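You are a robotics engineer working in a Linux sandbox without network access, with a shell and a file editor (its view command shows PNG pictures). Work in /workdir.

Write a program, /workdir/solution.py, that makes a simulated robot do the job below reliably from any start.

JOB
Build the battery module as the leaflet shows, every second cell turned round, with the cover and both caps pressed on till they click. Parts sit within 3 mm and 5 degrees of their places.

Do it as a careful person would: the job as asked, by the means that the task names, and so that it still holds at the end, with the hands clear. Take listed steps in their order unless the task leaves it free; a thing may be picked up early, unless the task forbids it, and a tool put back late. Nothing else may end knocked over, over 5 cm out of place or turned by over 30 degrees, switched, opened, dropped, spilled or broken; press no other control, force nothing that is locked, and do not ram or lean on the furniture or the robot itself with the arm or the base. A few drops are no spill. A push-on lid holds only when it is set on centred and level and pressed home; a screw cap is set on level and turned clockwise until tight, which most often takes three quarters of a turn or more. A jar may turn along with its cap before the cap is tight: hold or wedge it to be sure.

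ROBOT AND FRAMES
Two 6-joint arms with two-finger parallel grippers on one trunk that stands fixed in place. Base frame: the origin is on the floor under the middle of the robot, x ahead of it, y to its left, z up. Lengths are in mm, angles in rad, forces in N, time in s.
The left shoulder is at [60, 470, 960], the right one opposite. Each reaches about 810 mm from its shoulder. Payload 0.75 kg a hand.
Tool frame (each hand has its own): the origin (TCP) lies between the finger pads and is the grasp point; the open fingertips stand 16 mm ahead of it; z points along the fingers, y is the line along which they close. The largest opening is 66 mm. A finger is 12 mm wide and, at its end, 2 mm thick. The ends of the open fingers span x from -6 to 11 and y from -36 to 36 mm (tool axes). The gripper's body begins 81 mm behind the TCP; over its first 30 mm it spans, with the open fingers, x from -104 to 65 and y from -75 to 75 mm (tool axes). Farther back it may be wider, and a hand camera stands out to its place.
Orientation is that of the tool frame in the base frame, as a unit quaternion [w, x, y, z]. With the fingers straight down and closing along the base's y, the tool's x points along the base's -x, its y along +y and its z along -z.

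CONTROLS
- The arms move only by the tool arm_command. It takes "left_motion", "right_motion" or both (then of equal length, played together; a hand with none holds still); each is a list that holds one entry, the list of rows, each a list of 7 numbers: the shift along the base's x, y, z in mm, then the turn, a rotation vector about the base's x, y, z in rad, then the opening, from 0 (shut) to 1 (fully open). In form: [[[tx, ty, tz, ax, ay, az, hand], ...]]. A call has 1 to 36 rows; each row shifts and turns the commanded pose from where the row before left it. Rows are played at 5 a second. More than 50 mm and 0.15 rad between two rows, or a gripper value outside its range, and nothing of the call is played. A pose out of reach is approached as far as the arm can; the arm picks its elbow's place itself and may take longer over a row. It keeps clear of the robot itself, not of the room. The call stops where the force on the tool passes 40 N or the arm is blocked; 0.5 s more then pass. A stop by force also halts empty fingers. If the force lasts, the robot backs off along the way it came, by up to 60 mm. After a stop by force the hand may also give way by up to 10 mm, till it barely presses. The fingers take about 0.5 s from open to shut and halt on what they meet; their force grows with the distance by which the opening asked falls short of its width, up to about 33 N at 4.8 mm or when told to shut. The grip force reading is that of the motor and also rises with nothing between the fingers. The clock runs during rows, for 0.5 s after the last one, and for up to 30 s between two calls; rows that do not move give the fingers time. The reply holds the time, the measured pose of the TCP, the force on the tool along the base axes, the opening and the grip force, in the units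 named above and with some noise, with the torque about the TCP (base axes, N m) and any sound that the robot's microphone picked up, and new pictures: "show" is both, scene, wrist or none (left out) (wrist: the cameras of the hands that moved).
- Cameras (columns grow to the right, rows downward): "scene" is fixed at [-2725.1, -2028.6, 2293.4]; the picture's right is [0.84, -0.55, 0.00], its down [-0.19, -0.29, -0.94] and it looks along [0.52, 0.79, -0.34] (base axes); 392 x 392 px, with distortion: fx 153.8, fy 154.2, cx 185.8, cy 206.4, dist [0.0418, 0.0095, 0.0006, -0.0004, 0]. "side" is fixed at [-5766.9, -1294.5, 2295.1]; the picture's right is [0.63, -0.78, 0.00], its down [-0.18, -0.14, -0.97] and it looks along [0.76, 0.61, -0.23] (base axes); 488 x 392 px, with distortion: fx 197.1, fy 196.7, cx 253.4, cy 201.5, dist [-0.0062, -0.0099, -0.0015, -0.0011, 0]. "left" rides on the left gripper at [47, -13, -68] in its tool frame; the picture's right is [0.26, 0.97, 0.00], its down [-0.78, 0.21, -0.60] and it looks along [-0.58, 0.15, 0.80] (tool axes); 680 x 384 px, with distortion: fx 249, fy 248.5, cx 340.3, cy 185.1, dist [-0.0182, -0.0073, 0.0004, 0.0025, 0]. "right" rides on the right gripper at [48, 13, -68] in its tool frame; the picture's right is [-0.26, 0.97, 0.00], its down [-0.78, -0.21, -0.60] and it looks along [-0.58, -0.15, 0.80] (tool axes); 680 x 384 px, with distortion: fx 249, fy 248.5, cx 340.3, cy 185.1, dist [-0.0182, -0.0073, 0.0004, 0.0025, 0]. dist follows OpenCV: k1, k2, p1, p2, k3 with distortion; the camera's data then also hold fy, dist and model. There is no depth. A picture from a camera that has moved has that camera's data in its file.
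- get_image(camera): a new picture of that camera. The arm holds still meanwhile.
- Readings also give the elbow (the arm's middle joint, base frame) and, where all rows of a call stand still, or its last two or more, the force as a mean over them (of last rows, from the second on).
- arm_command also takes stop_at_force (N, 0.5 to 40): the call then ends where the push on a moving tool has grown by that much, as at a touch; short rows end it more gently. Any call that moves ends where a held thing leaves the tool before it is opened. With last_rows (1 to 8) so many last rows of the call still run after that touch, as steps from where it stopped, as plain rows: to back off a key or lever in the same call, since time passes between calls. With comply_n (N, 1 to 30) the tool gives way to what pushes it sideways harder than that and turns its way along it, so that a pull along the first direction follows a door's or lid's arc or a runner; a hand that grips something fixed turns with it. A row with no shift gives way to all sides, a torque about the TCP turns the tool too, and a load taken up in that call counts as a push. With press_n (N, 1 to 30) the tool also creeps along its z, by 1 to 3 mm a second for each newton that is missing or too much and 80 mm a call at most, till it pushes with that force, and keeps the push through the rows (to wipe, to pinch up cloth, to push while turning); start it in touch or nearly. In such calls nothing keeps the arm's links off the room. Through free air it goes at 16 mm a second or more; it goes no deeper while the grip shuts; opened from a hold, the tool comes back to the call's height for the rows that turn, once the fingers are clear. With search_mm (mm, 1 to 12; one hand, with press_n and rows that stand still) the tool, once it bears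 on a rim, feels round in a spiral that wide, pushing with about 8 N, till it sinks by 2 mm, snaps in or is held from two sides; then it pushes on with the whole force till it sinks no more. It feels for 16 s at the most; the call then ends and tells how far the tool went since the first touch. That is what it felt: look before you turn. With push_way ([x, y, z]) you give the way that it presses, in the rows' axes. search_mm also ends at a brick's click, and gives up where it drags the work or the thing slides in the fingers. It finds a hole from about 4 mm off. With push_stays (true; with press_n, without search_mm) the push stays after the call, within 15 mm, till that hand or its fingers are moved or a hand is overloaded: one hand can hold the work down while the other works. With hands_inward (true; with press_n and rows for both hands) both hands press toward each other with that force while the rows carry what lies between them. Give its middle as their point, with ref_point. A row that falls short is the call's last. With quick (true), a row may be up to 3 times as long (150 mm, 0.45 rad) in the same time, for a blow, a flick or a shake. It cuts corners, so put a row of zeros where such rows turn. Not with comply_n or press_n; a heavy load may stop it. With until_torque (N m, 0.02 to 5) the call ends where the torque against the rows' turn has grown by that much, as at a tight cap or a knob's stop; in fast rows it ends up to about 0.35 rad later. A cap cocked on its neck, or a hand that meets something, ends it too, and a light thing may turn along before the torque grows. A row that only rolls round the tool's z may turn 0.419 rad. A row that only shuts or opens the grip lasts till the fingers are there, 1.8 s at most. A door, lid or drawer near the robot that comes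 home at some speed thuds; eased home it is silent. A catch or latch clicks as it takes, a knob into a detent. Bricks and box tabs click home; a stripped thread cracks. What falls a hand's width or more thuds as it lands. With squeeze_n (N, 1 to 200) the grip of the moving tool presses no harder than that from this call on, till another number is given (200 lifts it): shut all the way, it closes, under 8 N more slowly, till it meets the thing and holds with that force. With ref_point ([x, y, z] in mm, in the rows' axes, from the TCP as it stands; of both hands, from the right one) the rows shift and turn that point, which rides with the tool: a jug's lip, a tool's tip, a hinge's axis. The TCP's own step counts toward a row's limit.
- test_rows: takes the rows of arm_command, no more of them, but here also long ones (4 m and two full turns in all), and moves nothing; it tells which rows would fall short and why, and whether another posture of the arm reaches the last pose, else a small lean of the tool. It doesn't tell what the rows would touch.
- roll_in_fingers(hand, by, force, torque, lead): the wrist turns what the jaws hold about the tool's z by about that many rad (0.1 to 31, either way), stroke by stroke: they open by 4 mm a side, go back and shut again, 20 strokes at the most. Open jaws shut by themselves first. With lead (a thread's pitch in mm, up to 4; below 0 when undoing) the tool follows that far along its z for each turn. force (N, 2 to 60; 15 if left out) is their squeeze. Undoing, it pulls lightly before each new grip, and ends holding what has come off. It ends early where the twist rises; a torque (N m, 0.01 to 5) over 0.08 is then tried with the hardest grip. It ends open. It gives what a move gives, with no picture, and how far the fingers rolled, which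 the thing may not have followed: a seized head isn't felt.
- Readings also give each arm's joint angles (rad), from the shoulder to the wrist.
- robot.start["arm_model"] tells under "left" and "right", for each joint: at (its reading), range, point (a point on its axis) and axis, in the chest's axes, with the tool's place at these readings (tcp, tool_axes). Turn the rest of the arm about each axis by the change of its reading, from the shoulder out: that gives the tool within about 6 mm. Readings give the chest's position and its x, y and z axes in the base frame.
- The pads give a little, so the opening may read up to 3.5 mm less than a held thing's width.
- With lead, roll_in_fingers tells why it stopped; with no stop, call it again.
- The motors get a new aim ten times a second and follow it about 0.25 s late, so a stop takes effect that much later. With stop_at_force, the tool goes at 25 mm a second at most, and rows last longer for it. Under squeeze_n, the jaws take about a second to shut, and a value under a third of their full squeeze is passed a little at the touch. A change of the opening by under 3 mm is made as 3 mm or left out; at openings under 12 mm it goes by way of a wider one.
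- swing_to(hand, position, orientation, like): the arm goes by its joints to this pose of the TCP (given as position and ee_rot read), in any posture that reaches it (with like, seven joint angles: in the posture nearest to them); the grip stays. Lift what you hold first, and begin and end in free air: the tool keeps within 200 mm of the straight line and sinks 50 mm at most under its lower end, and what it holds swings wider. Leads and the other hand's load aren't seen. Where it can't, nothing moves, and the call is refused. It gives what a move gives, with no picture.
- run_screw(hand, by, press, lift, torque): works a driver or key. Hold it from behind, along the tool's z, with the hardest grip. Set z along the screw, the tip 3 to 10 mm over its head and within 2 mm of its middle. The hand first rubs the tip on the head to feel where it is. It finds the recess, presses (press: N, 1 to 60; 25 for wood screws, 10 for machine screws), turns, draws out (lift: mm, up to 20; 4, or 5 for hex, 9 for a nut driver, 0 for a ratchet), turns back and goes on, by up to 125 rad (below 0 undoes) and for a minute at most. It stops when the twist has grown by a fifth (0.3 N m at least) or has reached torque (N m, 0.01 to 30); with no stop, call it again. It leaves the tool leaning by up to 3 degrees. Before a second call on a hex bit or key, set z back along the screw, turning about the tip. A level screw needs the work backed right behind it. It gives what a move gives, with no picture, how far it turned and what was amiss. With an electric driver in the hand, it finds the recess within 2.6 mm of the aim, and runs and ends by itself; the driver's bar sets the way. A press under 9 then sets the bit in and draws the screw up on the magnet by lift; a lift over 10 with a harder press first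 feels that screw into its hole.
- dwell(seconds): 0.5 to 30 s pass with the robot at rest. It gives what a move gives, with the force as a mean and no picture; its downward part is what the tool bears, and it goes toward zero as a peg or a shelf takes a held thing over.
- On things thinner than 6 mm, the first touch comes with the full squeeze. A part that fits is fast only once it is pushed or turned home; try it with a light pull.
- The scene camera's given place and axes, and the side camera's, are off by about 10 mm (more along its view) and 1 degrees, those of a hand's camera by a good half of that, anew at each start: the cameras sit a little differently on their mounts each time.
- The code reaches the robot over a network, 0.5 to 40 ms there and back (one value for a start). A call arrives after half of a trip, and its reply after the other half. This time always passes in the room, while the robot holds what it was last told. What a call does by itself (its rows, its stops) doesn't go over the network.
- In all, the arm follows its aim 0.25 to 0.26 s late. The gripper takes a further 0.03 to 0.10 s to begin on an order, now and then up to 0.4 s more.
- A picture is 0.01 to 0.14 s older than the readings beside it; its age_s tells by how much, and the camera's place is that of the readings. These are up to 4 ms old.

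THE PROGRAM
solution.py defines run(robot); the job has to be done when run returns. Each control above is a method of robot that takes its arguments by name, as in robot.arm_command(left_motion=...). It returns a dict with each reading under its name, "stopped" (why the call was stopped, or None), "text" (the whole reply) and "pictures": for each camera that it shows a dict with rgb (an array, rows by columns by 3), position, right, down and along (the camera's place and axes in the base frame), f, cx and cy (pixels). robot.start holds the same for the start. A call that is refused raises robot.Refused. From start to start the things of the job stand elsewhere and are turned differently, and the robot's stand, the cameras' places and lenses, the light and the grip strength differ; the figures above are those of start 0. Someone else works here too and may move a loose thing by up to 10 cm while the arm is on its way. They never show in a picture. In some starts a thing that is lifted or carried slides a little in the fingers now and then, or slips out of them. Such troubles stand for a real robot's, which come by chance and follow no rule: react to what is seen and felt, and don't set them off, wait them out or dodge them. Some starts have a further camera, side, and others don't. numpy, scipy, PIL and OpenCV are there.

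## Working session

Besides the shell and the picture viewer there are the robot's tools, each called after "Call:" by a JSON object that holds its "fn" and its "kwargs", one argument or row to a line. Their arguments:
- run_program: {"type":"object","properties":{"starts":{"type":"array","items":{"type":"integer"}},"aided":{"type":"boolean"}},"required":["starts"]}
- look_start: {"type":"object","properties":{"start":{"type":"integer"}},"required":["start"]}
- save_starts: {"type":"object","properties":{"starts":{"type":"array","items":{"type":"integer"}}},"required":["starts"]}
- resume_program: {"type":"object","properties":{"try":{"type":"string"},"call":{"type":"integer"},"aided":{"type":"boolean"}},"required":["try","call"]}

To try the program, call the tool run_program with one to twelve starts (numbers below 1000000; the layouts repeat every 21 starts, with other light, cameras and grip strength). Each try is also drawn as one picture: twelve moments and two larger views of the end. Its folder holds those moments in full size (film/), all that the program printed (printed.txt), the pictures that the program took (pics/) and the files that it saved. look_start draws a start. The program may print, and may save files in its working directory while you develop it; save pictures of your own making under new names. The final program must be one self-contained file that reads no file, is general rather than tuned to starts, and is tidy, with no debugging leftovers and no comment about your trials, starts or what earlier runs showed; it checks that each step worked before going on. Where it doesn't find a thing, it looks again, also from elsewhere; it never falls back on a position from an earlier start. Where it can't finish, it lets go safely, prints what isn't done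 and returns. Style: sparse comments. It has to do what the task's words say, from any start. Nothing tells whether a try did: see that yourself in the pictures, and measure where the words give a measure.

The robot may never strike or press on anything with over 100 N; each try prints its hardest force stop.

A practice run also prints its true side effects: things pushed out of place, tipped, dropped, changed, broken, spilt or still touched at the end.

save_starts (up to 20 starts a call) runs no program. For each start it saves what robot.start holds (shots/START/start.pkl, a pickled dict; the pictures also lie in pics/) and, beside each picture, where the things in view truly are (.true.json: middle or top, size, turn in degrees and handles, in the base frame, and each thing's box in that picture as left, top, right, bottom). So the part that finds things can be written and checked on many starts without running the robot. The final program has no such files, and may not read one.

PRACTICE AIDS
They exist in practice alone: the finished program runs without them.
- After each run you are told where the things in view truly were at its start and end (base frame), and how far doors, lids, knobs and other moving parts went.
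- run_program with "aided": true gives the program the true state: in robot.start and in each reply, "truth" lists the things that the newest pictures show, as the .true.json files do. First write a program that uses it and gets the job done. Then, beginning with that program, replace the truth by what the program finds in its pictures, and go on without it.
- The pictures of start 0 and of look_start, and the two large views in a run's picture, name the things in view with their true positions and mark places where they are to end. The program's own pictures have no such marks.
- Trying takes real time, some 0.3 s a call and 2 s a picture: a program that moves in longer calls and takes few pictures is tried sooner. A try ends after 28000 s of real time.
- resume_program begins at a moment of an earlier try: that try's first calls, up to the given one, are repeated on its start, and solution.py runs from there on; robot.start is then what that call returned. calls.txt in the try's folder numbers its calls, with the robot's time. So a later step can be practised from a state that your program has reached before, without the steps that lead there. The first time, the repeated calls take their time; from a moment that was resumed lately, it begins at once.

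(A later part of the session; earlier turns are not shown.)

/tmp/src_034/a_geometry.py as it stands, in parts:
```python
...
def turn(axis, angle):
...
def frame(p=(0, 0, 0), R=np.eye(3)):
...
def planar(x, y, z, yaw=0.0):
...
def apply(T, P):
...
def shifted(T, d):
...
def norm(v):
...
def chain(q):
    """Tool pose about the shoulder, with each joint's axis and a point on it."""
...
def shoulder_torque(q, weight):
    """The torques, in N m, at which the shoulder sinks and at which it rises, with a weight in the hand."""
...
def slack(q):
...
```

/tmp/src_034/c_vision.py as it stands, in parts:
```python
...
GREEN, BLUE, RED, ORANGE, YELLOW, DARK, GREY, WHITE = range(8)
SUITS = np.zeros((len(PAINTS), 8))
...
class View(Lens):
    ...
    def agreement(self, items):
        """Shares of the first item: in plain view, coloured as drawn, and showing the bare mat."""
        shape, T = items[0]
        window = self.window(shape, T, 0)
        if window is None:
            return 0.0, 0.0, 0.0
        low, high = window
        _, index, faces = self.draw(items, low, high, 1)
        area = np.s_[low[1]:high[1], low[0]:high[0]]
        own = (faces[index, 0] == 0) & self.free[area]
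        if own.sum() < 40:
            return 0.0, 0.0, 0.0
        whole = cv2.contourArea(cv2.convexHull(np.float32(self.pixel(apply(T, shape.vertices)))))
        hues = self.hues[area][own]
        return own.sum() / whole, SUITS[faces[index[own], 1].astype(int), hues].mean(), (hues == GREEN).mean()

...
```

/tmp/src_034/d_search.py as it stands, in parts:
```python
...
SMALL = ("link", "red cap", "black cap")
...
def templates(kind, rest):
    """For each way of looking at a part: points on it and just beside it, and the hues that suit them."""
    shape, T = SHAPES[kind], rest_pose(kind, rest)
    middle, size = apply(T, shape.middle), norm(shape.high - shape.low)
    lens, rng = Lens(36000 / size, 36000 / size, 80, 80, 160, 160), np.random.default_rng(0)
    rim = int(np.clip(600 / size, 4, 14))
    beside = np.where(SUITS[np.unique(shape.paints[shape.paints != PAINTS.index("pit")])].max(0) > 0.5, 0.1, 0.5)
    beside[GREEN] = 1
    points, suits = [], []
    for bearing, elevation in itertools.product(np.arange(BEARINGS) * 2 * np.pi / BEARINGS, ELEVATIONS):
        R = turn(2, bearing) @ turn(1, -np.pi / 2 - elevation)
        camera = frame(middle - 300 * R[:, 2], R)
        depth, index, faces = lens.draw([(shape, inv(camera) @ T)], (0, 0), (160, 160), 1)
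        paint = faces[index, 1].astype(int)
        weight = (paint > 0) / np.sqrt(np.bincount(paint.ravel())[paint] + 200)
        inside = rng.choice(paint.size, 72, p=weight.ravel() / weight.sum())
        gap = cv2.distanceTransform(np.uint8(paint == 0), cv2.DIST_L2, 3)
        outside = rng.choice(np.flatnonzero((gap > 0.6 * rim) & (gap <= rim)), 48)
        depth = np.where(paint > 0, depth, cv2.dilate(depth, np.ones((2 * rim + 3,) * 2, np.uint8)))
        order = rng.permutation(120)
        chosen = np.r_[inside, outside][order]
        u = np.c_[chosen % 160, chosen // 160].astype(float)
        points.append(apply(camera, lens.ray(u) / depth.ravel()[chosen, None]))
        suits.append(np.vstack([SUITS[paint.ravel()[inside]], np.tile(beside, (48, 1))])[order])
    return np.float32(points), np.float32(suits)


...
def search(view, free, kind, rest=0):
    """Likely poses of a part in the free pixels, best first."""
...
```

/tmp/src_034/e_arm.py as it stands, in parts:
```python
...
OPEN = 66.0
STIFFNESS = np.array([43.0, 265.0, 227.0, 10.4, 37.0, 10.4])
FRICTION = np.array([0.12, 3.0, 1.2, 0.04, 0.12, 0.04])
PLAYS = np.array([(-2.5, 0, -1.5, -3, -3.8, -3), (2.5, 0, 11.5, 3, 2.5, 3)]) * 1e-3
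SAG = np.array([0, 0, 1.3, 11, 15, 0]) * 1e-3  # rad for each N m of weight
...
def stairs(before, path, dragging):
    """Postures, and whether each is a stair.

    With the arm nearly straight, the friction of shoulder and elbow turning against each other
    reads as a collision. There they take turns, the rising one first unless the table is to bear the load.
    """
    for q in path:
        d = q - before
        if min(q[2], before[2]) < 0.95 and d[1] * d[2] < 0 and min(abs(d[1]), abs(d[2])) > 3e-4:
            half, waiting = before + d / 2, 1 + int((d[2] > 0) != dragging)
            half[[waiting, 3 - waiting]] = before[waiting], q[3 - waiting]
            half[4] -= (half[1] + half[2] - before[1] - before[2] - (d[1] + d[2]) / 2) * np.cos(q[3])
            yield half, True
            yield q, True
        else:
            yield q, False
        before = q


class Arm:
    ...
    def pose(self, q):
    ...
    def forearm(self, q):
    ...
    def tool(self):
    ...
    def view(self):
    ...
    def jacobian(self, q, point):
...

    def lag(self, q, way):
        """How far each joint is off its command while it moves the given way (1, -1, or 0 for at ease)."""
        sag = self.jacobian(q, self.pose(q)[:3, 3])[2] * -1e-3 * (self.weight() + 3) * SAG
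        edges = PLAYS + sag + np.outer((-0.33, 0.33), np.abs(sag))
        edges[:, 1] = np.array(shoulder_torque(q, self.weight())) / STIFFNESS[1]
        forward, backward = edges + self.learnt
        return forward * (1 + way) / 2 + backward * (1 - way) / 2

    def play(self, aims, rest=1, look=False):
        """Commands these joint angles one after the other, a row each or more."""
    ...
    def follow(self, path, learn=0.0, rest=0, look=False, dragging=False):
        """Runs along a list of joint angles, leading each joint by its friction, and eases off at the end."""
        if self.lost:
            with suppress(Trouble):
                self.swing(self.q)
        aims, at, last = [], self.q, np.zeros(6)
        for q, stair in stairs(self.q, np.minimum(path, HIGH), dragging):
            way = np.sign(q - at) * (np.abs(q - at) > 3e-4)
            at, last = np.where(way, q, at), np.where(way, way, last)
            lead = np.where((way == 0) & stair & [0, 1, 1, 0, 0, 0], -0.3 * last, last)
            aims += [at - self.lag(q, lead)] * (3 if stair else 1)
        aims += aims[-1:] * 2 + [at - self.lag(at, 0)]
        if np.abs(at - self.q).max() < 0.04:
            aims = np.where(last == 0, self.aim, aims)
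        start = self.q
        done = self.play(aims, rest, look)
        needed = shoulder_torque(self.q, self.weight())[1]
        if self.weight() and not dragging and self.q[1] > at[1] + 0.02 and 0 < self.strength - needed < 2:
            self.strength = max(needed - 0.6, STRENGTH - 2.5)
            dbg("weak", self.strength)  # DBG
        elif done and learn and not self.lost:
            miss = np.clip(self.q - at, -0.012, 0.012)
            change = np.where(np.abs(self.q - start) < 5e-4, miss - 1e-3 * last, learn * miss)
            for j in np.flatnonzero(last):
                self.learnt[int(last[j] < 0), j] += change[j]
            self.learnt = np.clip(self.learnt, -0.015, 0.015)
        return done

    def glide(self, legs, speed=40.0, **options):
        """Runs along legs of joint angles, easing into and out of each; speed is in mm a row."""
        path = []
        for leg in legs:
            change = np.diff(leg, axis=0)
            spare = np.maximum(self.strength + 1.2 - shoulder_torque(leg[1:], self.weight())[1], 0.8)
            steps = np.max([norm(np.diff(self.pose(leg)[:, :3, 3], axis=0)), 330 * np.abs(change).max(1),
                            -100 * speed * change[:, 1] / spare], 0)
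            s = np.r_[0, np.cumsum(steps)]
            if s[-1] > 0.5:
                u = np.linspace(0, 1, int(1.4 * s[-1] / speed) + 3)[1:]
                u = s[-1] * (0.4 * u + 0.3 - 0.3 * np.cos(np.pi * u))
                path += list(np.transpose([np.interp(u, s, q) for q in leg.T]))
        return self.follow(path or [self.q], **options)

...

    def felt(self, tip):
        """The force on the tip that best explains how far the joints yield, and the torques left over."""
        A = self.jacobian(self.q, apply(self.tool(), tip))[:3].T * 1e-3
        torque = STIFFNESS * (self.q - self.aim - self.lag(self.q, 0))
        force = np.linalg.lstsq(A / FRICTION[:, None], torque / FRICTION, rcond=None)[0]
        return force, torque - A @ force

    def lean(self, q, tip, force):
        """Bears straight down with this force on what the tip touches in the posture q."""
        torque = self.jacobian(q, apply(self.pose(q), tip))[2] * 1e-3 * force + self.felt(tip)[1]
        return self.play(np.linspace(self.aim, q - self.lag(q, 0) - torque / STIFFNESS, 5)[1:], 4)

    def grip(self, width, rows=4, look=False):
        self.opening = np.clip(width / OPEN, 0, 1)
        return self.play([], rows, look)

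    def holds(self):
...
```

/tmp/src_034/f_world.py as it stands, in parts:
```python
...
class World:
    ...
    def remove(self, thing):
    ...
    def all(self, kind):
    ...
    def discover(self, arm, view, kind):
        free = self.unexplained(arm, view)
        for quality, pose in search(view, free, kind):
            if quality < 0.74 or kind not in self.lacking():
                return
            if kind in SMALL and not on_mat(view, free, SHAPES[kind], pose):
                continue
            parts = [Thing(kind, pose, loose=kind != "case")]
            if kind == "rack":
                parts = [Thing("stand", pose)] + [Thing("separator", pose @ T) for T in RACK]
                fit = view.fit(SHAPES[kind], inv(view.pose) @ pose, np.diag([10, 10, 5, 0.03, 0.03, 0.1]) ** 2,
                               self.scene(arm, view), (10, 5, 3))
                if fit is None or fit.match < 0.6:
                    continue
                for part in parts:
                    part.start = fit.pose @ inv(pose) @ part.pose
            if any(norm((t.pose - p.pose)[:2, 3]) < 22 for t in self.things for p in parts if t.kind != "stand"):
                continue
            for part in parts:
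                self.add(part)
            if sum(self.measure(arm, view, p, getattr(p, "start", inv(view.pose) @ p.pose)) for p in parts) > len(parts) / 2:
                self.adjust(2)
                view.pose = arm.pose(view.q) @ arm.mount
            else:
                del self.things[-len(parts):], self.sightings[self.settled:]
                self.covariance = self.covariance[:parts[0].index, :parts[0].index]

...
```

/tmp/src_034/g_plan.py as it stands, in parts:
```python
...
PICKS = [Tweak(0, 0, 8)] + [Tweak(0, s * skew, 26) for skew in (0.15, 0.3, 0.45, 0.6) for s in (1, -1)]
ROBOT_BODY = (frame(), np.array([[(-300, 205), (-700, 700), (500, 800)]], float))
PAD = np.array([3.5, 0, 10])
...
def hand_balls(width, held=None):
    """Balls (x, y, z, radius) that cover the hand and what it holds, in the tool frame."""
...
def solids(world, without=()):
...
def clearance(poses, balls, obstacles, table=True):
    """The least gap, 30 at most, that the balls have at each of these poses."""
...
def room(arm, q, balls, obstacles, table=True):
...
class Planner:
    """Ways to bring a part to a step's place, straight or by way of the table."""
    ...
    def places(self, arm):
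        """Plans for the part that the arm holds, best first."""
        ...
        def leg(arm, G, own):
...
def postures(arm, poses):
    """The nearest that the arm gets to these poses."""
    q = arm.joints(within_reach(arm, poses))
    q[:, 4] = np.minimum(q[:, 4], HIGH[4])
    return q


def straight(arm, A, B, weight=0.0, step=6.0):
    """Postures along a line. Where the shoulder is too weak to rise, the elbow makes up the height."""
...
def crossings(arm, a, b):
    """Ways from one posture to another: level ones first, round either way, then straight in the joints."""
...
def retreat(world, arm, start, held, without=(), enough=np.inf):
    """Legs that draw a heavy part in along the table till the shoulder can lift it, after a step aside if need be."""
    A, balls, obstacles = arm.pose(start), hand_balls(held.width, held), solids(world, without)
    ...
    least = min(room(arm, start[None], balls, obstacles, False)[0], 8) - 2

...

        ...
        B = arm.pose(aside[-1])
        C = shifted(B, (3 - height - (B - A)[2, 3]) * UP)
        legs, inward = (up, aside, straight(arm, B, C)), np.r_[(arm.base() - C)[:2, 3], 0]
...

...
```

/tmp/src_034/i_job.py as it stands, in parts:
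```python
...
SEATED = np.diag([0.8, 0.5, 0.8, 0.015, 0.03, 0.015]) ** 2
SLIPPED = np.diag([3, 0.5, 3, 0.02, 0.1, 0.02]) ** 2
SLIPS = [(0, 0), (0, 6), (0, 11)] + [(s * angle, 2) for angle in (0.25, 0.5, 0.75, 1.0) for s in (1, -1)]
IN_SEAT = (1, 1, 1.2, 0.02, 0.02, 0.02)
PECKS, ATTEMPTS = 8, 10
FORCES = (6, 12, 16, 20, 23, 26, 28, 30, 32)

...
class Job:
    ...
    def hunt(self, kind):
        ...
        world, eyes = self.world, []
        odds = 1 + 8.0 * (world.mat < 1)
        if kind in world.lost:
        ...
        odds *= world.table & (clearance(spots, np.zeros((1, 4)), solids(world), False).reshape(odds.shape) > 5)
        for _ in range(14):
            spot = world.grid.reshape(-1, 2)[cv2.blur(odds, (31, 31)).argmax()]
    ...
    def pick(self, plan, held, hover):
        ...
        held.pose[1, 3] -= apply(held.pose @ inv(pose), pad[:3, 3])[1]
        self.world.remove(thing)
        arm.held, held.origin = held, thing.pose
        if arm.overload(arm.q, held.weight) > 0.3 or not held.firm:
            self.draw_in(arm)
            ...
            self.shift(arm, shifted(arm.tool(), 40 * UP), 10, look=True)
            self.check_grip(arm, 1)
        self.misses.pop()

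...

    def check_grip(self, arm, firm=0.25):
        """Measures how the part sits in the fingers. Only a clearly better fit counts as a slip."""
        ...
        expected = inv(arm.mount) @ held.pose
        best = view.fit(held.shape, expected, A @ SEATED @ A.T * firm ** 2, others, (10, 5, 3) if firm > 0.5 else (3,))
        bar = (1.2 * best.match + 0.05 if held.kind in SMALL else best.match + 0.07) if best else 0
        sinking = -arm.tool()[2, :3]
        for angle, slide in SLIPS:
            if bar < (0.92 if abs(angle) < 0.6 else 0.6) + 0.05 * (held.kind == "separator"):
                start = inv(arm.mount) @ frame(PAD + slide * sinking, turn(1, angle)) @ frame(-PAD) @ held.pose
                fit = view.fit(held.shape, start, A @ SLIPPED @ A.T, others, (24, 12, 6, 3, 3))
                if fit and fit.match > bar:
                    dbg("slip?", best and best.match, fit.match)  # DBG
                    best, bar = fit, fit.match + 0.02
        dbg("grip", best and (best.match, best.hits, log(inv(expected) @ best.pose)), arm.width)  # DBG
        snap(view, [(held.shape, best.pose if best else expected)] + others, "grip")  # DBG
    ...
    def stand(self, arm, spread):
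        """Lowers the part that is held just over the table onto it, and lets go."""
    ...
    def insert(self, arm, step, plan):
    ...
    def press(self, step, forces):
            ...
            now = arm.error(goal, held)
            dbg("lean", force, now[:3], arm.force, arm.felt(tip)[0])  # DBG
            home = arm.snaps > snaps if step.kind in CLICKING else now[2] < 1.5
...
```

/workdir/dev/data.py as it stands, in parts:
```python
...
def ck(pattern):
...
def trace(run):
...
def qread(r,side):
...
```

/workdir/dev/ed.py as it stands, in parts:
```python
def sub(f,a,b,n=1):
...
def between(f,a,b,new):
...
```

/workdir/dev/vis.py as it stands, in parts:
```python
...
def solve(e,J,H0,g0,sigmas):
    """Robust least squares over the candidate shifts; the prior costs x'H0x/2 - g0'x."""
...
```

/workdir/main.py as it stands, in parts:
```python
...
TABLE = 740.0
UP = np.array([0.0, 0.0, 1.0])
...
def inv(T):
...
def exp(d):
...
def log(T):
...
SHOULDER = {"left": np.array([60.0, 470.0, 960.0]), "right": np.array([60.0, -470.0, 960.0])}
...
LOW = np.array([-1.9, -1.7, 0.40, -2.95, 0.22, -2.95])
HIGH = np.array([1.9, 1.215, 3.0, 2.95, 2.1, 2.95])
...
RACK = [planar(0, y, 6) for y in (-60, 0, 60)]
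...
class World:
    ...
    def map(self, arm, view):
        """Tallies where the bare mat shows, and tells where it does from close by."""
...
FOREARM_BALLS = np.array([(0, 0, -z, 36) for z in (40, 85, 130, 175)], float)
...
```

View /tmp/m.png

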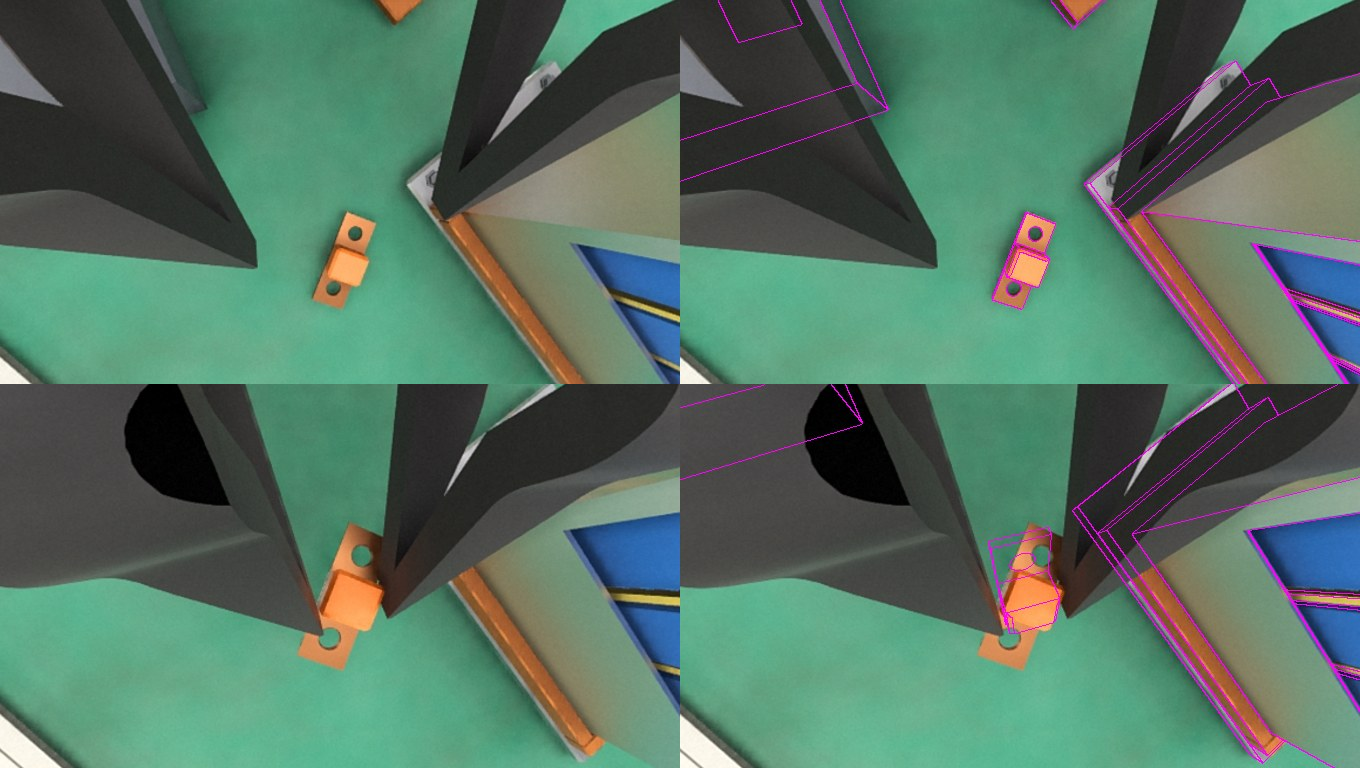

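```bash
cd /workdir; cat > /tmp/lean.py <<'E'
import sys,re;sys.path.insert(0,'/workdir/dev')
from data import *
rows=[]
for run in sorted(glob.glob('/workdir/runs/034_start*')):
    L=open(run+'/log.txt').read().split('\n');tr={t[0]:t for t in trace(run.split('/')[-1])}
    for l in L:
        m=re.match(r'(\d+) (lean (\d+)|touch)',l)
        if not m: continue
        n=int(m.group(1));_,k,kw,r,a=tr[n];side=a[0];q=qread(r,side);aim=a[-1][-1]
        if r['stopped']: continue
        T,ax,pt=chain(q);J=np.vstack([np.cross(ax,T[:3,3]-pt).T*1e-3,ax.T])
        w=np.r_[r.get(side+'_mean force',r[side+'_wrist_force']),r[side+'_torque']]
        G=shoulder_torque(q,0)
        rows.append((run[-2:],n,side,int(m.group(3) or 0),q,q-aim,J.T@w,(G[0]+2.9)/0.48,w))
print(len(rows))
D=np.array([r[5] for r in rows]);Tq=np.array([r[6] for r in rows]);own=np.array([r[7] for r in rows]);F=np.array([r[3] for r in rows])
for j in range(6):
    k=F>0;A=np.c_[D[k,j],np.ones(k.sum())]
    if j==1: A=np.c_[A,own[k]]
    c=np.linalg.lstsq(A,Tq[k,j],rcond=None)[0];print(j,c,'res',(A@c-Tq[k,j]).std().round(2),'sd',Tq[k,j].std().round(2))
for r in rows:
    if r[0] in('43','49') and r[1]>(420 if r[0]=='43' else 330): print(r[0],r[1],r[2][0],r[3],'q2 %.2f'%r[4][2],'d',(r[5][[1,2,4]]*1e3).round(0),'tau',r[6][[1,2,4]].round(1),'own %.1f'%r[7],r[8][:3].round(0))
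E
python3 /tmp/lean.py
```

```text
114
0 [17.86 -0.09] res 0.23 sd 0.24
1 [181.77   4.62  -1.13] res 1.41 sd 4.41
2 [224.61  -3.12] res 2.63 sd 3.7
3 [-2.79 -0.04] res 0.09 sd 0.09
4 [78.98 -1.71] res 1.27 sd 1.57
5 [-4.08  0.  ] res 0.05 sd 0.06
43 429 r 0 q2 1.12 d [ 27. -11.  18.] tau [-0.5  0.4  0.4] own 9.9 [-3. -2.  1.]
43 430 r 6 q2 1.12 d [ 25. -19.   5.] tau [-2.4 -3.1 -1.9] own 9.9 [5. 4. 3.]
43 431 r 12 q2 1.12 d [ 13. -29.   2.] tau [-6.7 -8.  -4.2] own 9.8 [13. 12.  9.]
43 432 r 16 q2 1.13 d [  1. -28.   3.] tau [-6.6 -5.3 -2.1] own 9.8 [ 3.  3. 10.]
43 438 r 0 q2 1.12 d [ 27. -15.  19.] tau [0.3 1.1 0.7] own 9.9 [-3. -3. -0.]
43 439 r 6 q2 1.12 d [ 28. -21.   9.] tau [-1.8 -2.4 -1.5] own 9.9 [4. 3. 2.]
43 440 r 12 q2 1.13 d [ 14. -27.   8.] tau [-4.8 -5.  -2.5] own 9.8 [7. 5. 6.]
43 446 r 0 q2 1.13 d [ 25. -10.  15.] tau [-1.7 -2.1 -1. ] own 9.9 [3. 5. 3.]
43 447 r 6 q2 1.13 d [ 22. -17.   4.] tau [-2.6 -2.8 -1.5] own 9.9 [4. 3. 3.]
43 448 r 12 q2 1.13 d [  9. -29.   2.] tau [-6.2 -6.7 -3.4] own 9.8 [9. 8. 8.]
43 449 r 16 q2 1.13 d [  1. -33.  -3.] tau [ -9.2 -10.3  -5.2] own 9.8 [15. 13. 12.]
49 337 r 0 q2 1.57 d [12.  2.  5.] tau [-0.7 -0.7 -0.1] own 7.8 [ 2. -0.  2.]
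49 338 r 6 q2 1.57 d [ 6. -3. -2.] tau [-3.  -3.4 -1. ] own 7.8 [5. 3. 6.]
49 339 r 12 q2 1.57 d [ -5. -10.  -6.] tau [-4.1 -3.1 -0.8] own 7.8 [1. 1. 8.]
49 340 r 16 q2 1.57 d [-13. -14.  -8.] tau [-7.1 -7.1 -2.2] own 7.8 [ 8.  5. 14.]
49 341 r 20 q2 1.57 d [-22. -16. -14.] tau [-8.4 -7.5 -2.1] own 7.8 [ 6.  3. 16.]
49 377 r 0 q2 1.54 d [13.  1.  4.] tau [-1.  -0.   0.4] own 8.0 [-1. -2.  2.]
49 378 r 6 q2 1.54 d [ 6. -4.  2.] tau [-3.1 -2.7 -0.5] own 8.0 [2. 2. 7.]
49 379 r 12 q2 1.54 d [ -5. -11.   2.] tau [-5.4 -4.8 -1.5] own 8.0 [ 4.  3. 10.]
49 380 r 16 q2 1.54 d [-12. -15.  -3.] tau [-6.2 -5.8 -1.7] own 8.0 [ 5.  4. 12.]
49 424 r 0 q2 1.81 d [7. 3. 4.] tau [-0.6  0.6  0.6] own 6.7 [-3. -2.  2.]
49 425 r 6 q2 1.81 d [ 0. -3.  1.] tau [-2.9 -2.4 -0.6] own 6.7 [ 1. -0.  6.]
49 426 r 12 q2 1.81 d [-9. -9. -3.] tau [-5.3 -4.2 -0.8] own 6.7 [ 1.  0. 12.]
49 427 r 16 q2 1.81 d [-15. -13.  -7.] tau [-6.3 -6.2 -1.6] own 6.7 [ 5.  3. 14.]
```

```bash
cd /workdir; cat > /tmp/t45.py <<'E'
import sys;sys.path.insert(0,'/workdir/dev')
from shim import *
from data import ck
main.dbg=lambda *a:print(*map(fmt,a))
job=ck('034_start45/ck/0193*');arm=job.arms[1];step=job.steps[4];held=arm.held
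pl=Planner(job.world,step)
print(arm.q,arm.tool()[:3,3])
for plan in pl.places(arm):
    print(plan.cost,plan.final,plan.goal[:3,3],plan.lift)
    above=postures(arm,shifted(plan.goal,(step.gates[0].height+20)*UP)[None]@inv(held.pose))[0]
    print(above,arm.pose(above)[:3,3])
    balls,obs=hand_balls(arm.width,held),solids(job.world)
    print('ends',room(arm,np.array([arm.q,above]),balls,obs))
    A=arm.tool()
    up=straight(arm,A,shifted(A,120*UP),0,12);print(room(arm,up,balls,obs),slack(up))
    B=arm.pose(above);down=straight(arm,shifted(B,60*UP),B,0,12);print(room(arm,down,balls,obs),slack(down))
    for c in crossings(arm,up[-1],down[0]): print(slack(c).min().round(2),np.abs(np.diff(c,axis=0)).max().round(2),room(arm,c,balls,obs).min().round(1))
E
python3 /tmp/t45.py; awk '$1>=30 && $1<=50' runs/034_start45/log.txt | cut -c1-210
```

```text
[ 0.37  0.31  2.16 -2.56  0.35 -0.41] [ 533.07 -321.14  879.95]
0.3694295681300138 True [556.11 -73.02 773.15] 8
[ 0.88  0.65  1.21 -0.97  0.86 -1.73] [547.27 -72.85 961.27]
ends [18.08 13.07]
[18.08 28.99 30.   30.   30.   30.   30.   30.   30.   30.   30.   30.  ] [ 0.13  0.1   0.07  0.04  0.01 -0.01 -0.03 -0.04 -0.05 -0.04 -0.04 -0.02]
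[30.   30.   30.   30.   21.06 13.07] [0.62 0.61 0.6  0.59 0.58 0.57]
-0.02 0.03 30.0
-0.02 0.07 30.0
-0.11 5.14 30.0
-0.11 5.07 30.0
-0.02 0.02 30.0
31 == above t=126 cpu=18 269MB
31 grip 0.96 496 [0.1 -0.1 0.0 | -0.1 -0.1 0.0] 27.80
33 set down [293.6 51.4 741.2 | -0.1 -0.0 22.4]
35 == cell 1 t=134 cpu=18 269MB
35 pick cell 1 right (293.6 51.4 740.0) cost 3.4 0 0 8 30 True tilt 50 28.00 over 0.0 q2 1.57
42 TROUBLE out of reach
42 == cell 1 t=159 cpu=21 269MB
42 pick cell 1 right (293.8 51.2 740.0) cost 3.4 0 0 8 30 True tilt 50 28.00 over 0.0 q2 1.57
49 at pick [0.4 0.4 -0.0 | -0.0 0.1 -0.1]
50 width 27.80 [0.4 0.4 0.3 | 0.2 0.0 -0.3]
```

```bash
cd /workdir; python3 - <<'E'
import sys;sys.path.insert(0,'/workdir/dev')
from data import *
import re
for run in sorted(glob.glob('/workdir/runs/03[34]_start*')):
  for n,k,kw,r,a in trace(run.split('/')[-1]):
    if 'out of reach' in r.get('text',''):
        print(run[-11:],n,[l[:260] for l in r['text'].split('\n') if 'out of reach' in l]);print(a[3],a[-1][[0,len(a[-1])//2,-1]],len(a[-1]),qread(r,a[0]))
E
grep -c . runs/034_start44/log.txt; grep -A3 -B3 " moved" runs/034_start44/log.txt | cut -c1-150;  awk '$1>=360 && $1<=412' runs/034_start46/log.txt | cut -c1-150
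```

```text
034_start45 42 ["right hand out of reach, approached as far as the arm can: row 2 (row 2: the arm would meet the robot's body; short by 4.0 mm and 0.0 rad)"]
[ 1.38  0.65  1.57 -1.14  0.77 -1.32] [[ 1.38  0.65  1.57 -1.16  0.77 -1.31]
 [ 1.38  0.68  1.57 -1.19  0.76 -1.25]
 [ 1.38  0.66  1.57 -1.19  0.76 -1.25]] 8 [ 1.38  0.65  1.57 -1.15  0.77 -1.31]
257
316 inspect 0.76 2.20 0.00 0.82 true (-2.0 0.0 0.0)
316 == link 2-3 t=992 cpu=68 269MB
316 pick link 2-3 right (588.2 -477.5 740.0) cost 0.7 0 0 8 30 True tilt 25 18.20 over 0.0 q2 1.29
319 moved
319 == link 2-3 t=1012 cpu=74 269MB
319 pick link 2-3 right (497.0 -474.4 740.0) cost 0.7 0 0 8 30 True tilt 25 18.20 over 0.0 q2 1.56
325 at pick [-0.4 0.3 -0.8 | 0.2 -0.2 0.0]
363 inspect 0.77 0.63 0.01 0.18 true (0.0 0.0 -0.2)
363 == black cap t=1130 cpu=83 303MB
365 hunt black cap (290.0 -40.0) True
365 hunt black cap (995.0 200.0) False
367 hunt black cap (705.0 -340.0) True
371 hunt black cap (865.0 290.0) True
375 hunt black cap (170.0 -110.0) True
375 hunt black cap (995.0 190.0) False
377 hunt black cap (290.0 125.0) True
377 hunt black cap (995.0 190.0) False
377 hunt black cap (905.0 -660.0) False
379 hunt black cap (550.0 470.0) True
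382 hunt black cap (335.0 -380.0) True
385 hunt black cap (640.0 -90.0) True
390 hunt black cap (905.0 -495.0) True
395 hunt black cap (380.0 380.0) True
395 == black cap t=1264 cpu=89 303MB
395 pick black cap left (416.3 287.1 740.0) cost 1.1 0 0 8 30 True tilt 40 24 over 0.0 q2 1.50
401 at pick [-0.0 0.4 -0.1 | -0.0 0.0 0.0]
402 width 22.50 [0.2 0.2 0.1 | -0.0 -0.1 0.0]
403 grip 1.00 105 [-0.2 -0.4 0.7 | 0.1 0.3 -0.0] 22.50
403 == black cap t=1288 cpu=92 303MB
403 place black cap (475.3 -50.2 867.3) cost 0.5 0 True over 0.0 q2 1.06
405 == above t=1301 cpu=92 303MB
405 grip 0.95 91 [0.0 -0.0 -0.0 | -0.0 -0.0 0.0] 22.50
410 gate 6 (0.0 0.0) True [-0.1 0.2 1.7 | -0.1 0.1 -0.3] [-0.2 -0.1 -4.5 | -0.5 0.1 -0.3]
410 end [-0.2 -0.1 0.0 | -0.5 0.1 -0.3] (-5.4 5.1 -2.3)
```

```bash
cd /workdir; awk '$1>=135 && $1<=160' runs/034_start42/log.txt | cut -c1-190 | head -22; cat dev/tr.py; python3 dev/tr.py 034_start42 148 151; python3 - <<'E'
import sys;sys.path.insert(0,'/workdir/dev')
from data import *
job=ck('034_start45/ck/0042*');arm=job.arms[1]
q=np.array([1.38,0.68,1.57,-1.19,0.76,-1.25])
B=hand_balls(44);P=apply(arm.pose(q),B[:,:3]);i=np.argsort(P[:,0]-B[:,3])[:4];print(np.c_[P[i],B[i,3]])
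print(apply(arm.forearm(q),FOREARM_BALLS[:,:3]), chain(q)[2][2]+SHOULDER['right'], job.arms[0].tool()[:3,3])
E
```

```text
137 gate 18 (0.0 0.0) True [-2.0 -1.1 4.0 | -0.2 -0.0 -0.3] [-0.6 0.0 -6.1 | 0.3 -0.5 -0.3]
137 end [-0.5 0.0 11.9 | 0.3 -0.5 -0.3] (-3.8 -5.7 -6.5)
141 placed 0.36 0.40 0.01 0.19 true (0.0 0.5 0.0)
141 == cell 2 t=458 cpu=41 299MB
141 == cell 4 t=458 cpu=41 299MB
141 pick cell 4 left (684.4 128.8 740.0) cost 9.0 0 0 8 30 False tilt 45 28.00 over 3.6 q2 0.92
148 at pick [-0.3 -0.3 -0.6 | -0.0 0.6 0.1]
149 width 27.80 [-0.4 -0.4 -0.5 | -0.0 0.6 0.1]
149 draw in [2, 30, 2, 35] aside 0.00 (1.0 0.9) (0.6 1.7)
150   # arm_command stopped in row 18 (left hand): the force on the tool passed its limit at 40 N (the readings are from after the stop); the commanded pose is now the measured one
150 TROUBLE stopped in row 18 (left hand): the force on the tool passed its limit at 40 N (the readings are from
150 == cell 4 t=489 cpu=43 299MB
150 draw in [2, 30, 2, 35] aside 0.00 (1.0 0.9) (0.6 1.7)
153   # arm_command stopped in row 4 (left hand): the force on the tool passed its limit at 40 N (the readings are from after the stop); the commanded pose is now the measured one
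153 TROUBLE stopped in row 4 (left hand): the force on the tool passed its limit at 40 N (the readings are from 
153 == cell 4 t=500 cpu=44 299MB
153 draw in [2, 30, 2, 34] aside 0.00 (1.0 0.9) (0.6 1.7)
155   # arm_command stopped in row 10 (left hand): the force on the tool passed its limit at 40 N (the readings are from after the stop); the commanded pose is now the measured one
155 TROUBLE stopped in row 10 (left hand): the force on the tool passed its limit at 40 N (the readings are from
155 == cell 4 t=504 cpu=45 299MB
155 draw in [2, 30, 2, 34] aside 0.00 (1.0 1.0) (0.6 1.7)
157   # arm_command stopped in row 6 (left hand): the force on the tool passed its limit at 40 N (the readings are from after the stop); the commanded pose is now the measured one
"""per-call joint trace: tr.py run lo hi"""
import sys
sys.path.insert(0,'/workdir');sys.path.insert(0,'/workdir/dev')
from main import *
from data import *
f=lambda v:' '.join('%4.0f'%x for x in v)
for n,k,kw,r,A in trace(sys.argv[1]):
    if not int(sys.argv[2])<=n<=int(sys.argv[3]): continue
    if A is None: print(n,k);continue
    side=A[0];q=qread(r,side);a=A[5];i=max(len(a)-2,0)
    print(n,side[0],'%2d'%len(a),'dq',f((q-A[3])*1e3),'| q-lead',f((q-a[i])*1e3),'| q-aim',f((q-a[-1])*1e3),'| F',f(r[side+'_wrist_force']),'STOP' if r['stopped'] else '')
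    last=A,q
print('q',last[1].round(2),'learnt',f(last[0][2][0]*1e3),'/',f(last[0][2][1]*1e3))
148 l  4 dq   -0    0   -1   -5   14    3 | q-lead   -0   39   -5   -3    3    2 | q-aim   -0   39   -5   -3    7    2 | F   -0   -1   -2 
149 l  6 dq   -0   -0   -0   -1    1   -0 | q-lead   -1   39   -5   -3    8    2 | q-aim   -1   39   -5   -3    8    2 | F   -1    0    0 
150 l 36 dq   -6   -5   12    9  -10  -10 | q-lead    3   97  -10   -7    8    8 | q-aim    3   97  -10   -7    8    8 | F   -2    0   -1 STOP
151 swing_to
q [-0.56  0.98  0.92  0.15  0.44 -0.3 ] learnt   -0   -0    2    1    0   -1 /    1    1   -2    3   -3   -1
[[133.11 -15.22 975.93  42.  ]
 [154.49  -6.28 956.88  42.  ]
 [160.76   6.04 842.17  26.  ]
 [179.43   4.15 934.65  42.  ]]
[[ 139.01  -39.74  991.16]
 [ 132.68  -74.15 1019.46]
 [ 126.35 -108.55 1047.76]
 [ 120.02 -142.96 1076.07]] [ 104.55 -239.32 1155.83] [ 310.6   501.01 1031.15]
```

```bash
cd /workdir; python3 - <<'E'
import sys;sys.path.insert(0,'/workdir/dev')
from data import *
import re
for n,k,kw,r,a in trace('034_start42'):
    if n in(150,153,155,157):
        row=int(re.search(r'row (\d+)',r['text']).group(1));q=qread(r,'left')
        print(n,row,'q0',a[3][[1,2,4]].round(3),'dq',((q-a[3])[[1,2,4]]*1e3).round(),'lead',((q-a[5][row-1])[[1,2,4]]*1e3).round(),'tau',np.array(shoulder_torque(q,5.3)).round(1))
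        print(((a[3]-a[5][:row+1])[:,[1,2]]*1e3).round().astype(int).T)
E
```

```text
150 18 q0 [0.98 0.91 0.46] dq [ -5.  12. -10.] lead [87.  9. -1.] tau [ 5.6 20.9]
[[ 50  50  50  87  87  87  49  49  49  90  90  90  51  51  51  92  92  92  54]
 [  0   0   0   8   8   8  -5  -5  -5   3   3   3 -10 -10 -10  -3  -3  -3 -16]]
153 4 q0 [0.96 0.94 0.44] dq [ -3.  10. -11.] lead [102. -31.  31.] tau [ 5.6 20.8]
[[ 93  97 100 104 109]
 [-17 -25 -32 -41 -49]]
155 10 q0 [0.96 0.95 0.43] dq [-2.  6. -6.] lead [ 95. -17.  24.] tau [ 5.5 20.8]
[[ 50  50  50  86  86  86  88  91  94  97 101]
 [  0   0   0   8   8   8  -5 -11 -17 -23 -30]]
157 6 q0 [0.96 0.95 0.43] dq [-2.  5. -4.] lead [ 98. -24.  28.] tau [ 5.5 20.7]
[[ 86  88  91  94  97 100 104]
 [  1  -4 -10 -16 -22 -29 -36]]
```

```bash
cd /workdir; cat > /tmp/e1.py <<'E'
import sys;sys.path.insert(0,'/workdir/dev')
from ed import *
# dragging
sub('e_arm.py','if min(q[2], before[2]) < 0.95 and','if min(q[2], before[2]) < (1.2 if dragging else 0.95) and')
sub('e_arm.py','''    def lag(self, q, way):
        """How far each joint is off its command while it moves the given way (1, -1, or 0 for at ease)."""
        sag = self.jacobian(q, self.pose(q)[:3, 3])[2] * -1e-3 * (self.weight() + 3) * SAG
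        edges = PLAYS + sag + np.outer((-0.33, 0.33), np.abs(sag))
        edges[:, 1] = np.array(shoulder_torque(q, self.weight())) / STIFFNESS[1]
''','''    def borne(self, q, dragging):
        """The weight that the arm bears; when dragging, the table bears what is too much for the shoulder."""
        empty, each = shoulder_torque(q, 0)[1], shoulder_torque(q, 1)[1] - shoulder_torque(q, 0)[1]
        return np.clip((self.strength - 0.5 - empty) / each, 0, self.weight()) if dragging else self.weight()

    def lag(self, q, way, dragging=False):
        """How far each joint is off its command while it moves the given way (1, -1, or 0 for at ease)."""
        weight = self.borne(q, dragging)
        sag = self.jacobian(q, self.pose(q)[:3, 3])[2] * -1e-3 * (weight + 3) * SAG
        edges = PLAYS + sag + np.outer((-0.33, 0.33), np.abs(sag))
        edges[:, 1] = np.array(shoulder_torque(q, weight)) / STIFFNESS[1]
''')
sub('e_arm.py','aims += [at - self.lag(q, lead)]','aims += [at - self.lag(q, lead, dragging)]')
sub('e_arm.py','[at - self.lag(at, 0)]','[at - self.lag(at, 0, dragging)]')
sub('e_arm.py','''    def glide(self, legs, speed=40.0, **options):''','''    def glide(self, legs, speed=40.0, dragging=False, **options):''')
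sub('e_arm.py','shoulder_torque(leg[1:], self.weight())[1], 0.8)','shoulder_torque(leg[1:], self.borne(leg[1:], dragging))[1], 0.8)')
sub('e_arm.py','return self.follow(path or [self.q], **options)','return self.follow(path or [self.q], dragging=dragging, **options)')
sub('g_plan.py','C = shifted(B, (3 - height - (B - A)[2, 3]) * UP)','C = shifted(B, (0.5 - height - (B - A)[2, 3]) * UP)')
# pressing
between('e_arm.py','    def felt(self, tip):','    def grip(self','''    def lean(self, q, tip, force):
        """Bears straight down with this force on what the tip touched in the posture q, and resists its sliding."""
        point = apply(self.pose(q), tip)
        J = self.jacobian(q, point)
        slid = np.clip((apply(self.tool(), tip) - point) * (1, 1, 0), -5, 5)
        aim = q - self.lag(q, 0) - J[2] * force * 1e-3 / STIFFNESS - np.linalg.solve(J, np.r_[1.5 * slid, 0, 0, 0]) * (force > 0)
        return self.play(np.linspace(self.aim, aim, 5)[1:], 4)

''')
sub('e_arm.py','STIFFNESS = np.array([43.0, 265.0, 227.0, 10.4, 37.0, 10.4])\nFRICTION = np.array([0.12, 3.0, 1.2, 0.04, 0.12, 0.04])\n','STIFFNESS = np.array([43.0, 265.0, 227.0, 90.0, 75.0, 90.0])\n')
sub('i_job.py','dbg("lean", force, now[:3], arm.force, arm.felt(tip)[0])','dbg("lean", force, now[:3], arm.force)')
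sub('i_job.py','FORCES = (6, 12, 16, 20, 23, 26, 28, 30, 32)','FORCES = (7, 12, 16, 20, 23, 26, 28, 30, 32, 34)')
# wrist clamp, trunk
sub('g_plan.py','q[:, 4] = np.minimum(q[:, 4], HIGH[4])','q[:, 4] = np.clip(q[:, 4], LOW[4], HIGH[4])')
sub('g_plan.py','[[(-300, 205), (-700, 700), (500, 800)]]','[[(-300, 205), (-700, 700), (500, 800)], [(-300, 105), (-350, 350), (500, 1000)]]')
# grip check
between('i_job.py','''        best = view.fit(held.shape, expected, A @ SEATED''','''        dbg("grip", best''','''        best = view.fit(held.shape, expected, A @ SEATED @ A.T * firm ** 2, others, (10, 5, 3) if firm > 0.5 else (3,))
        bar = (1.2 * best.match + 0.05 if held.kind in SMALL else best.match + 0.07) if best else 0
        starts = [(frame(PAD - slide * arm.tool()[2, :3], turn(1, angle)) @ frame(-PAD) @ held.pose, SLIPPED, abs(angle) < 0.6)
                  for angle, slide in SLIPS]
        for start, spread, likely in [(pose, ASKEW, True) for pose in guesses] + starts:
            if bar < (0.92 if likely and held.kind != "separator" else 0.65):
                fit = view.fit(held.shape, inv(arm.mount) @ start, A @ spread @ A.T, others, (24, 12, 6, 3, 3))
                if fit and fit.match > bar:
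                    dbg("slip?", best and best.match, fit.match)  # DBG
                    best, bar = fit, fit.match + 0.02
''')
sub('i_job.py','def check_grip(self, arm, firm=0.25):','def check_grip(self, arm, firm=0.25, guesses=()):')
sub('i_job.py','SLIPS = [','ASKEW = np.diag([2, 2, 2, 0.1, 0.1, 0.1]) ** 2\nSLIPS = [')
sub('i_job.py','''        self.world.remove(thing)
        arm.held, held.origin = held, thing.pose
''','''        unturned = [held.pose @ planar(0, 0, 0, -share * plan.tweak.skew) for share in (1, 0.5) if plan.tweak.skew]
        self.world.remove(thing)
        arm.held, held.origin, held.width = held, thing.pose, max(held.width, arm.width)
''')
sub('i_job.py','self.check_grip(arm, 1)\n','self.check_grip(arm, 1, unturned)\n')
# thin things are not lost easily; the stand's slots
sub('c_vision.py','''        hues = self.hues[area][own]
        return own.sum() / whole, SUITS[faces[index[own], 1].astype(int), hues].mean(), (hues == GREEN).mean()''','''        hues, core = self.hues[area][own], cv2.erode(np.uint8(own), np.ones((5, 5), np.uint8))[own]
        bare = core @ (1.0 * (hues == GREEN)) / (core.sum() + 30.0)
        return own.sum() / whole, SUITS[faces[index[own], 1].astype(int), hues].mean(), bare''')
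sub('f_world.py','''        for quality, pose in search(view, free, kind):
            if quality < 0.74''','''        slots = [(1, stand.pose @ T) for stand in self.all("stand") for T in RACK if kind == "separator"]
        for quality, pose in slots + search(view, free, kind):
            if quality < 0.74''')
sub('d_search.py','''    beside[GREEN] = 1
''','''    beside[GREEN] = 1
    hidden = 0.75 * (np.arange(8) == YELLOW) * (kind == "stand")
''')
sub('d_search.py','return np.float32(points), np.float32(suits)','return np.float32(points), np.float32(np.maximum(suits, hidden))')
# hunting
between('i_job.py','''        odds = 1 + 8.0 * (world.mat < 1)''','''        for _ in range(14):''','''        odds = 1 + 60.0 * cv2.erode(np.uint8(world.mat < 1), np.ones((3, 3)))
        if kind in world.lost:
            odds += 200 * np.exp(-(norm(world.grid - world.lost[kind]) / 110) ** 2)
        spots = frame(np.dstack([world.grid, np.full(odds.shape, TABLE + 5)]).reshape(-1, 3))
        odds *= world.table & (clearance(spots, np.zeros((1, 4)), solids(world), False).reshape(odds.shape) > 12)
        odds /= 1 + (np.min([norm(world.grid - p[:2]) for p in SHOULDER.values()], 0) / 720) ** 24
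''')
E
python3 /tmp/e1.py && python3 dev/build.py && python3 /tmp/t45.py | tail -6 && cd dev && python3 t_survey.py 4 8 9 10 14 19 2>&1 | cut -c1-200 | tail -12
```

```text
[30.   30.   30.   30.   21.06 13.07] [0.62 0.61 0.6  0.59 0.58 0.57]
0.0 0.03 30.0
0.0 0.07 30.0
0.0 5.22 30.0
0.0 5.16 21.4
0.0 0.02 30.0
4 found 15 miss [] extra [] maxerr 1.9 rms 0.66 yaw 0.4 minseen 2.4 favour [4612, 2034, 2236, 2448, 11319] past 0 6.3s
8 found 15 miss [] extra [] maxerr 1.3 rms 0.54 yaw 0.5 minseen 1.6 favour [1946, 1609, 1913, 3137, 6291] past 1 6.3s
9 found 15 miss [] extra [] maxerr 2.0 rms 0.69 yaw 0.5 minseen 1.6 favour [1717, 1667, 3005, 722, 1187] past 0 6.0s
10 found 15 miss [] extra [] maxerr 1.3 rms 0.50 yaw 1.1 minseen 1.8 favour [3326, 1649, 2918, 7530, 938] past 0 5.7s
14 found 15 miss [] extra [] maxerr 1.8 rms 0.66 yaw 0.5 minseen 1.6 favour [2553, 2190, 2836, 5226, 2571] past 0 5.0s
19 found 15 miss [] extra [] maxerr 1.9 rms 0.67 yaw 0.4 minseen 1.6 favour [2773, 2246, 2405, 3409, 11005] past 0 5.8s
```

```bash
cd /workdir
rm -rf /tmp/src_035; cp -r src /tmp/src_035
```

```text
(no output)
```

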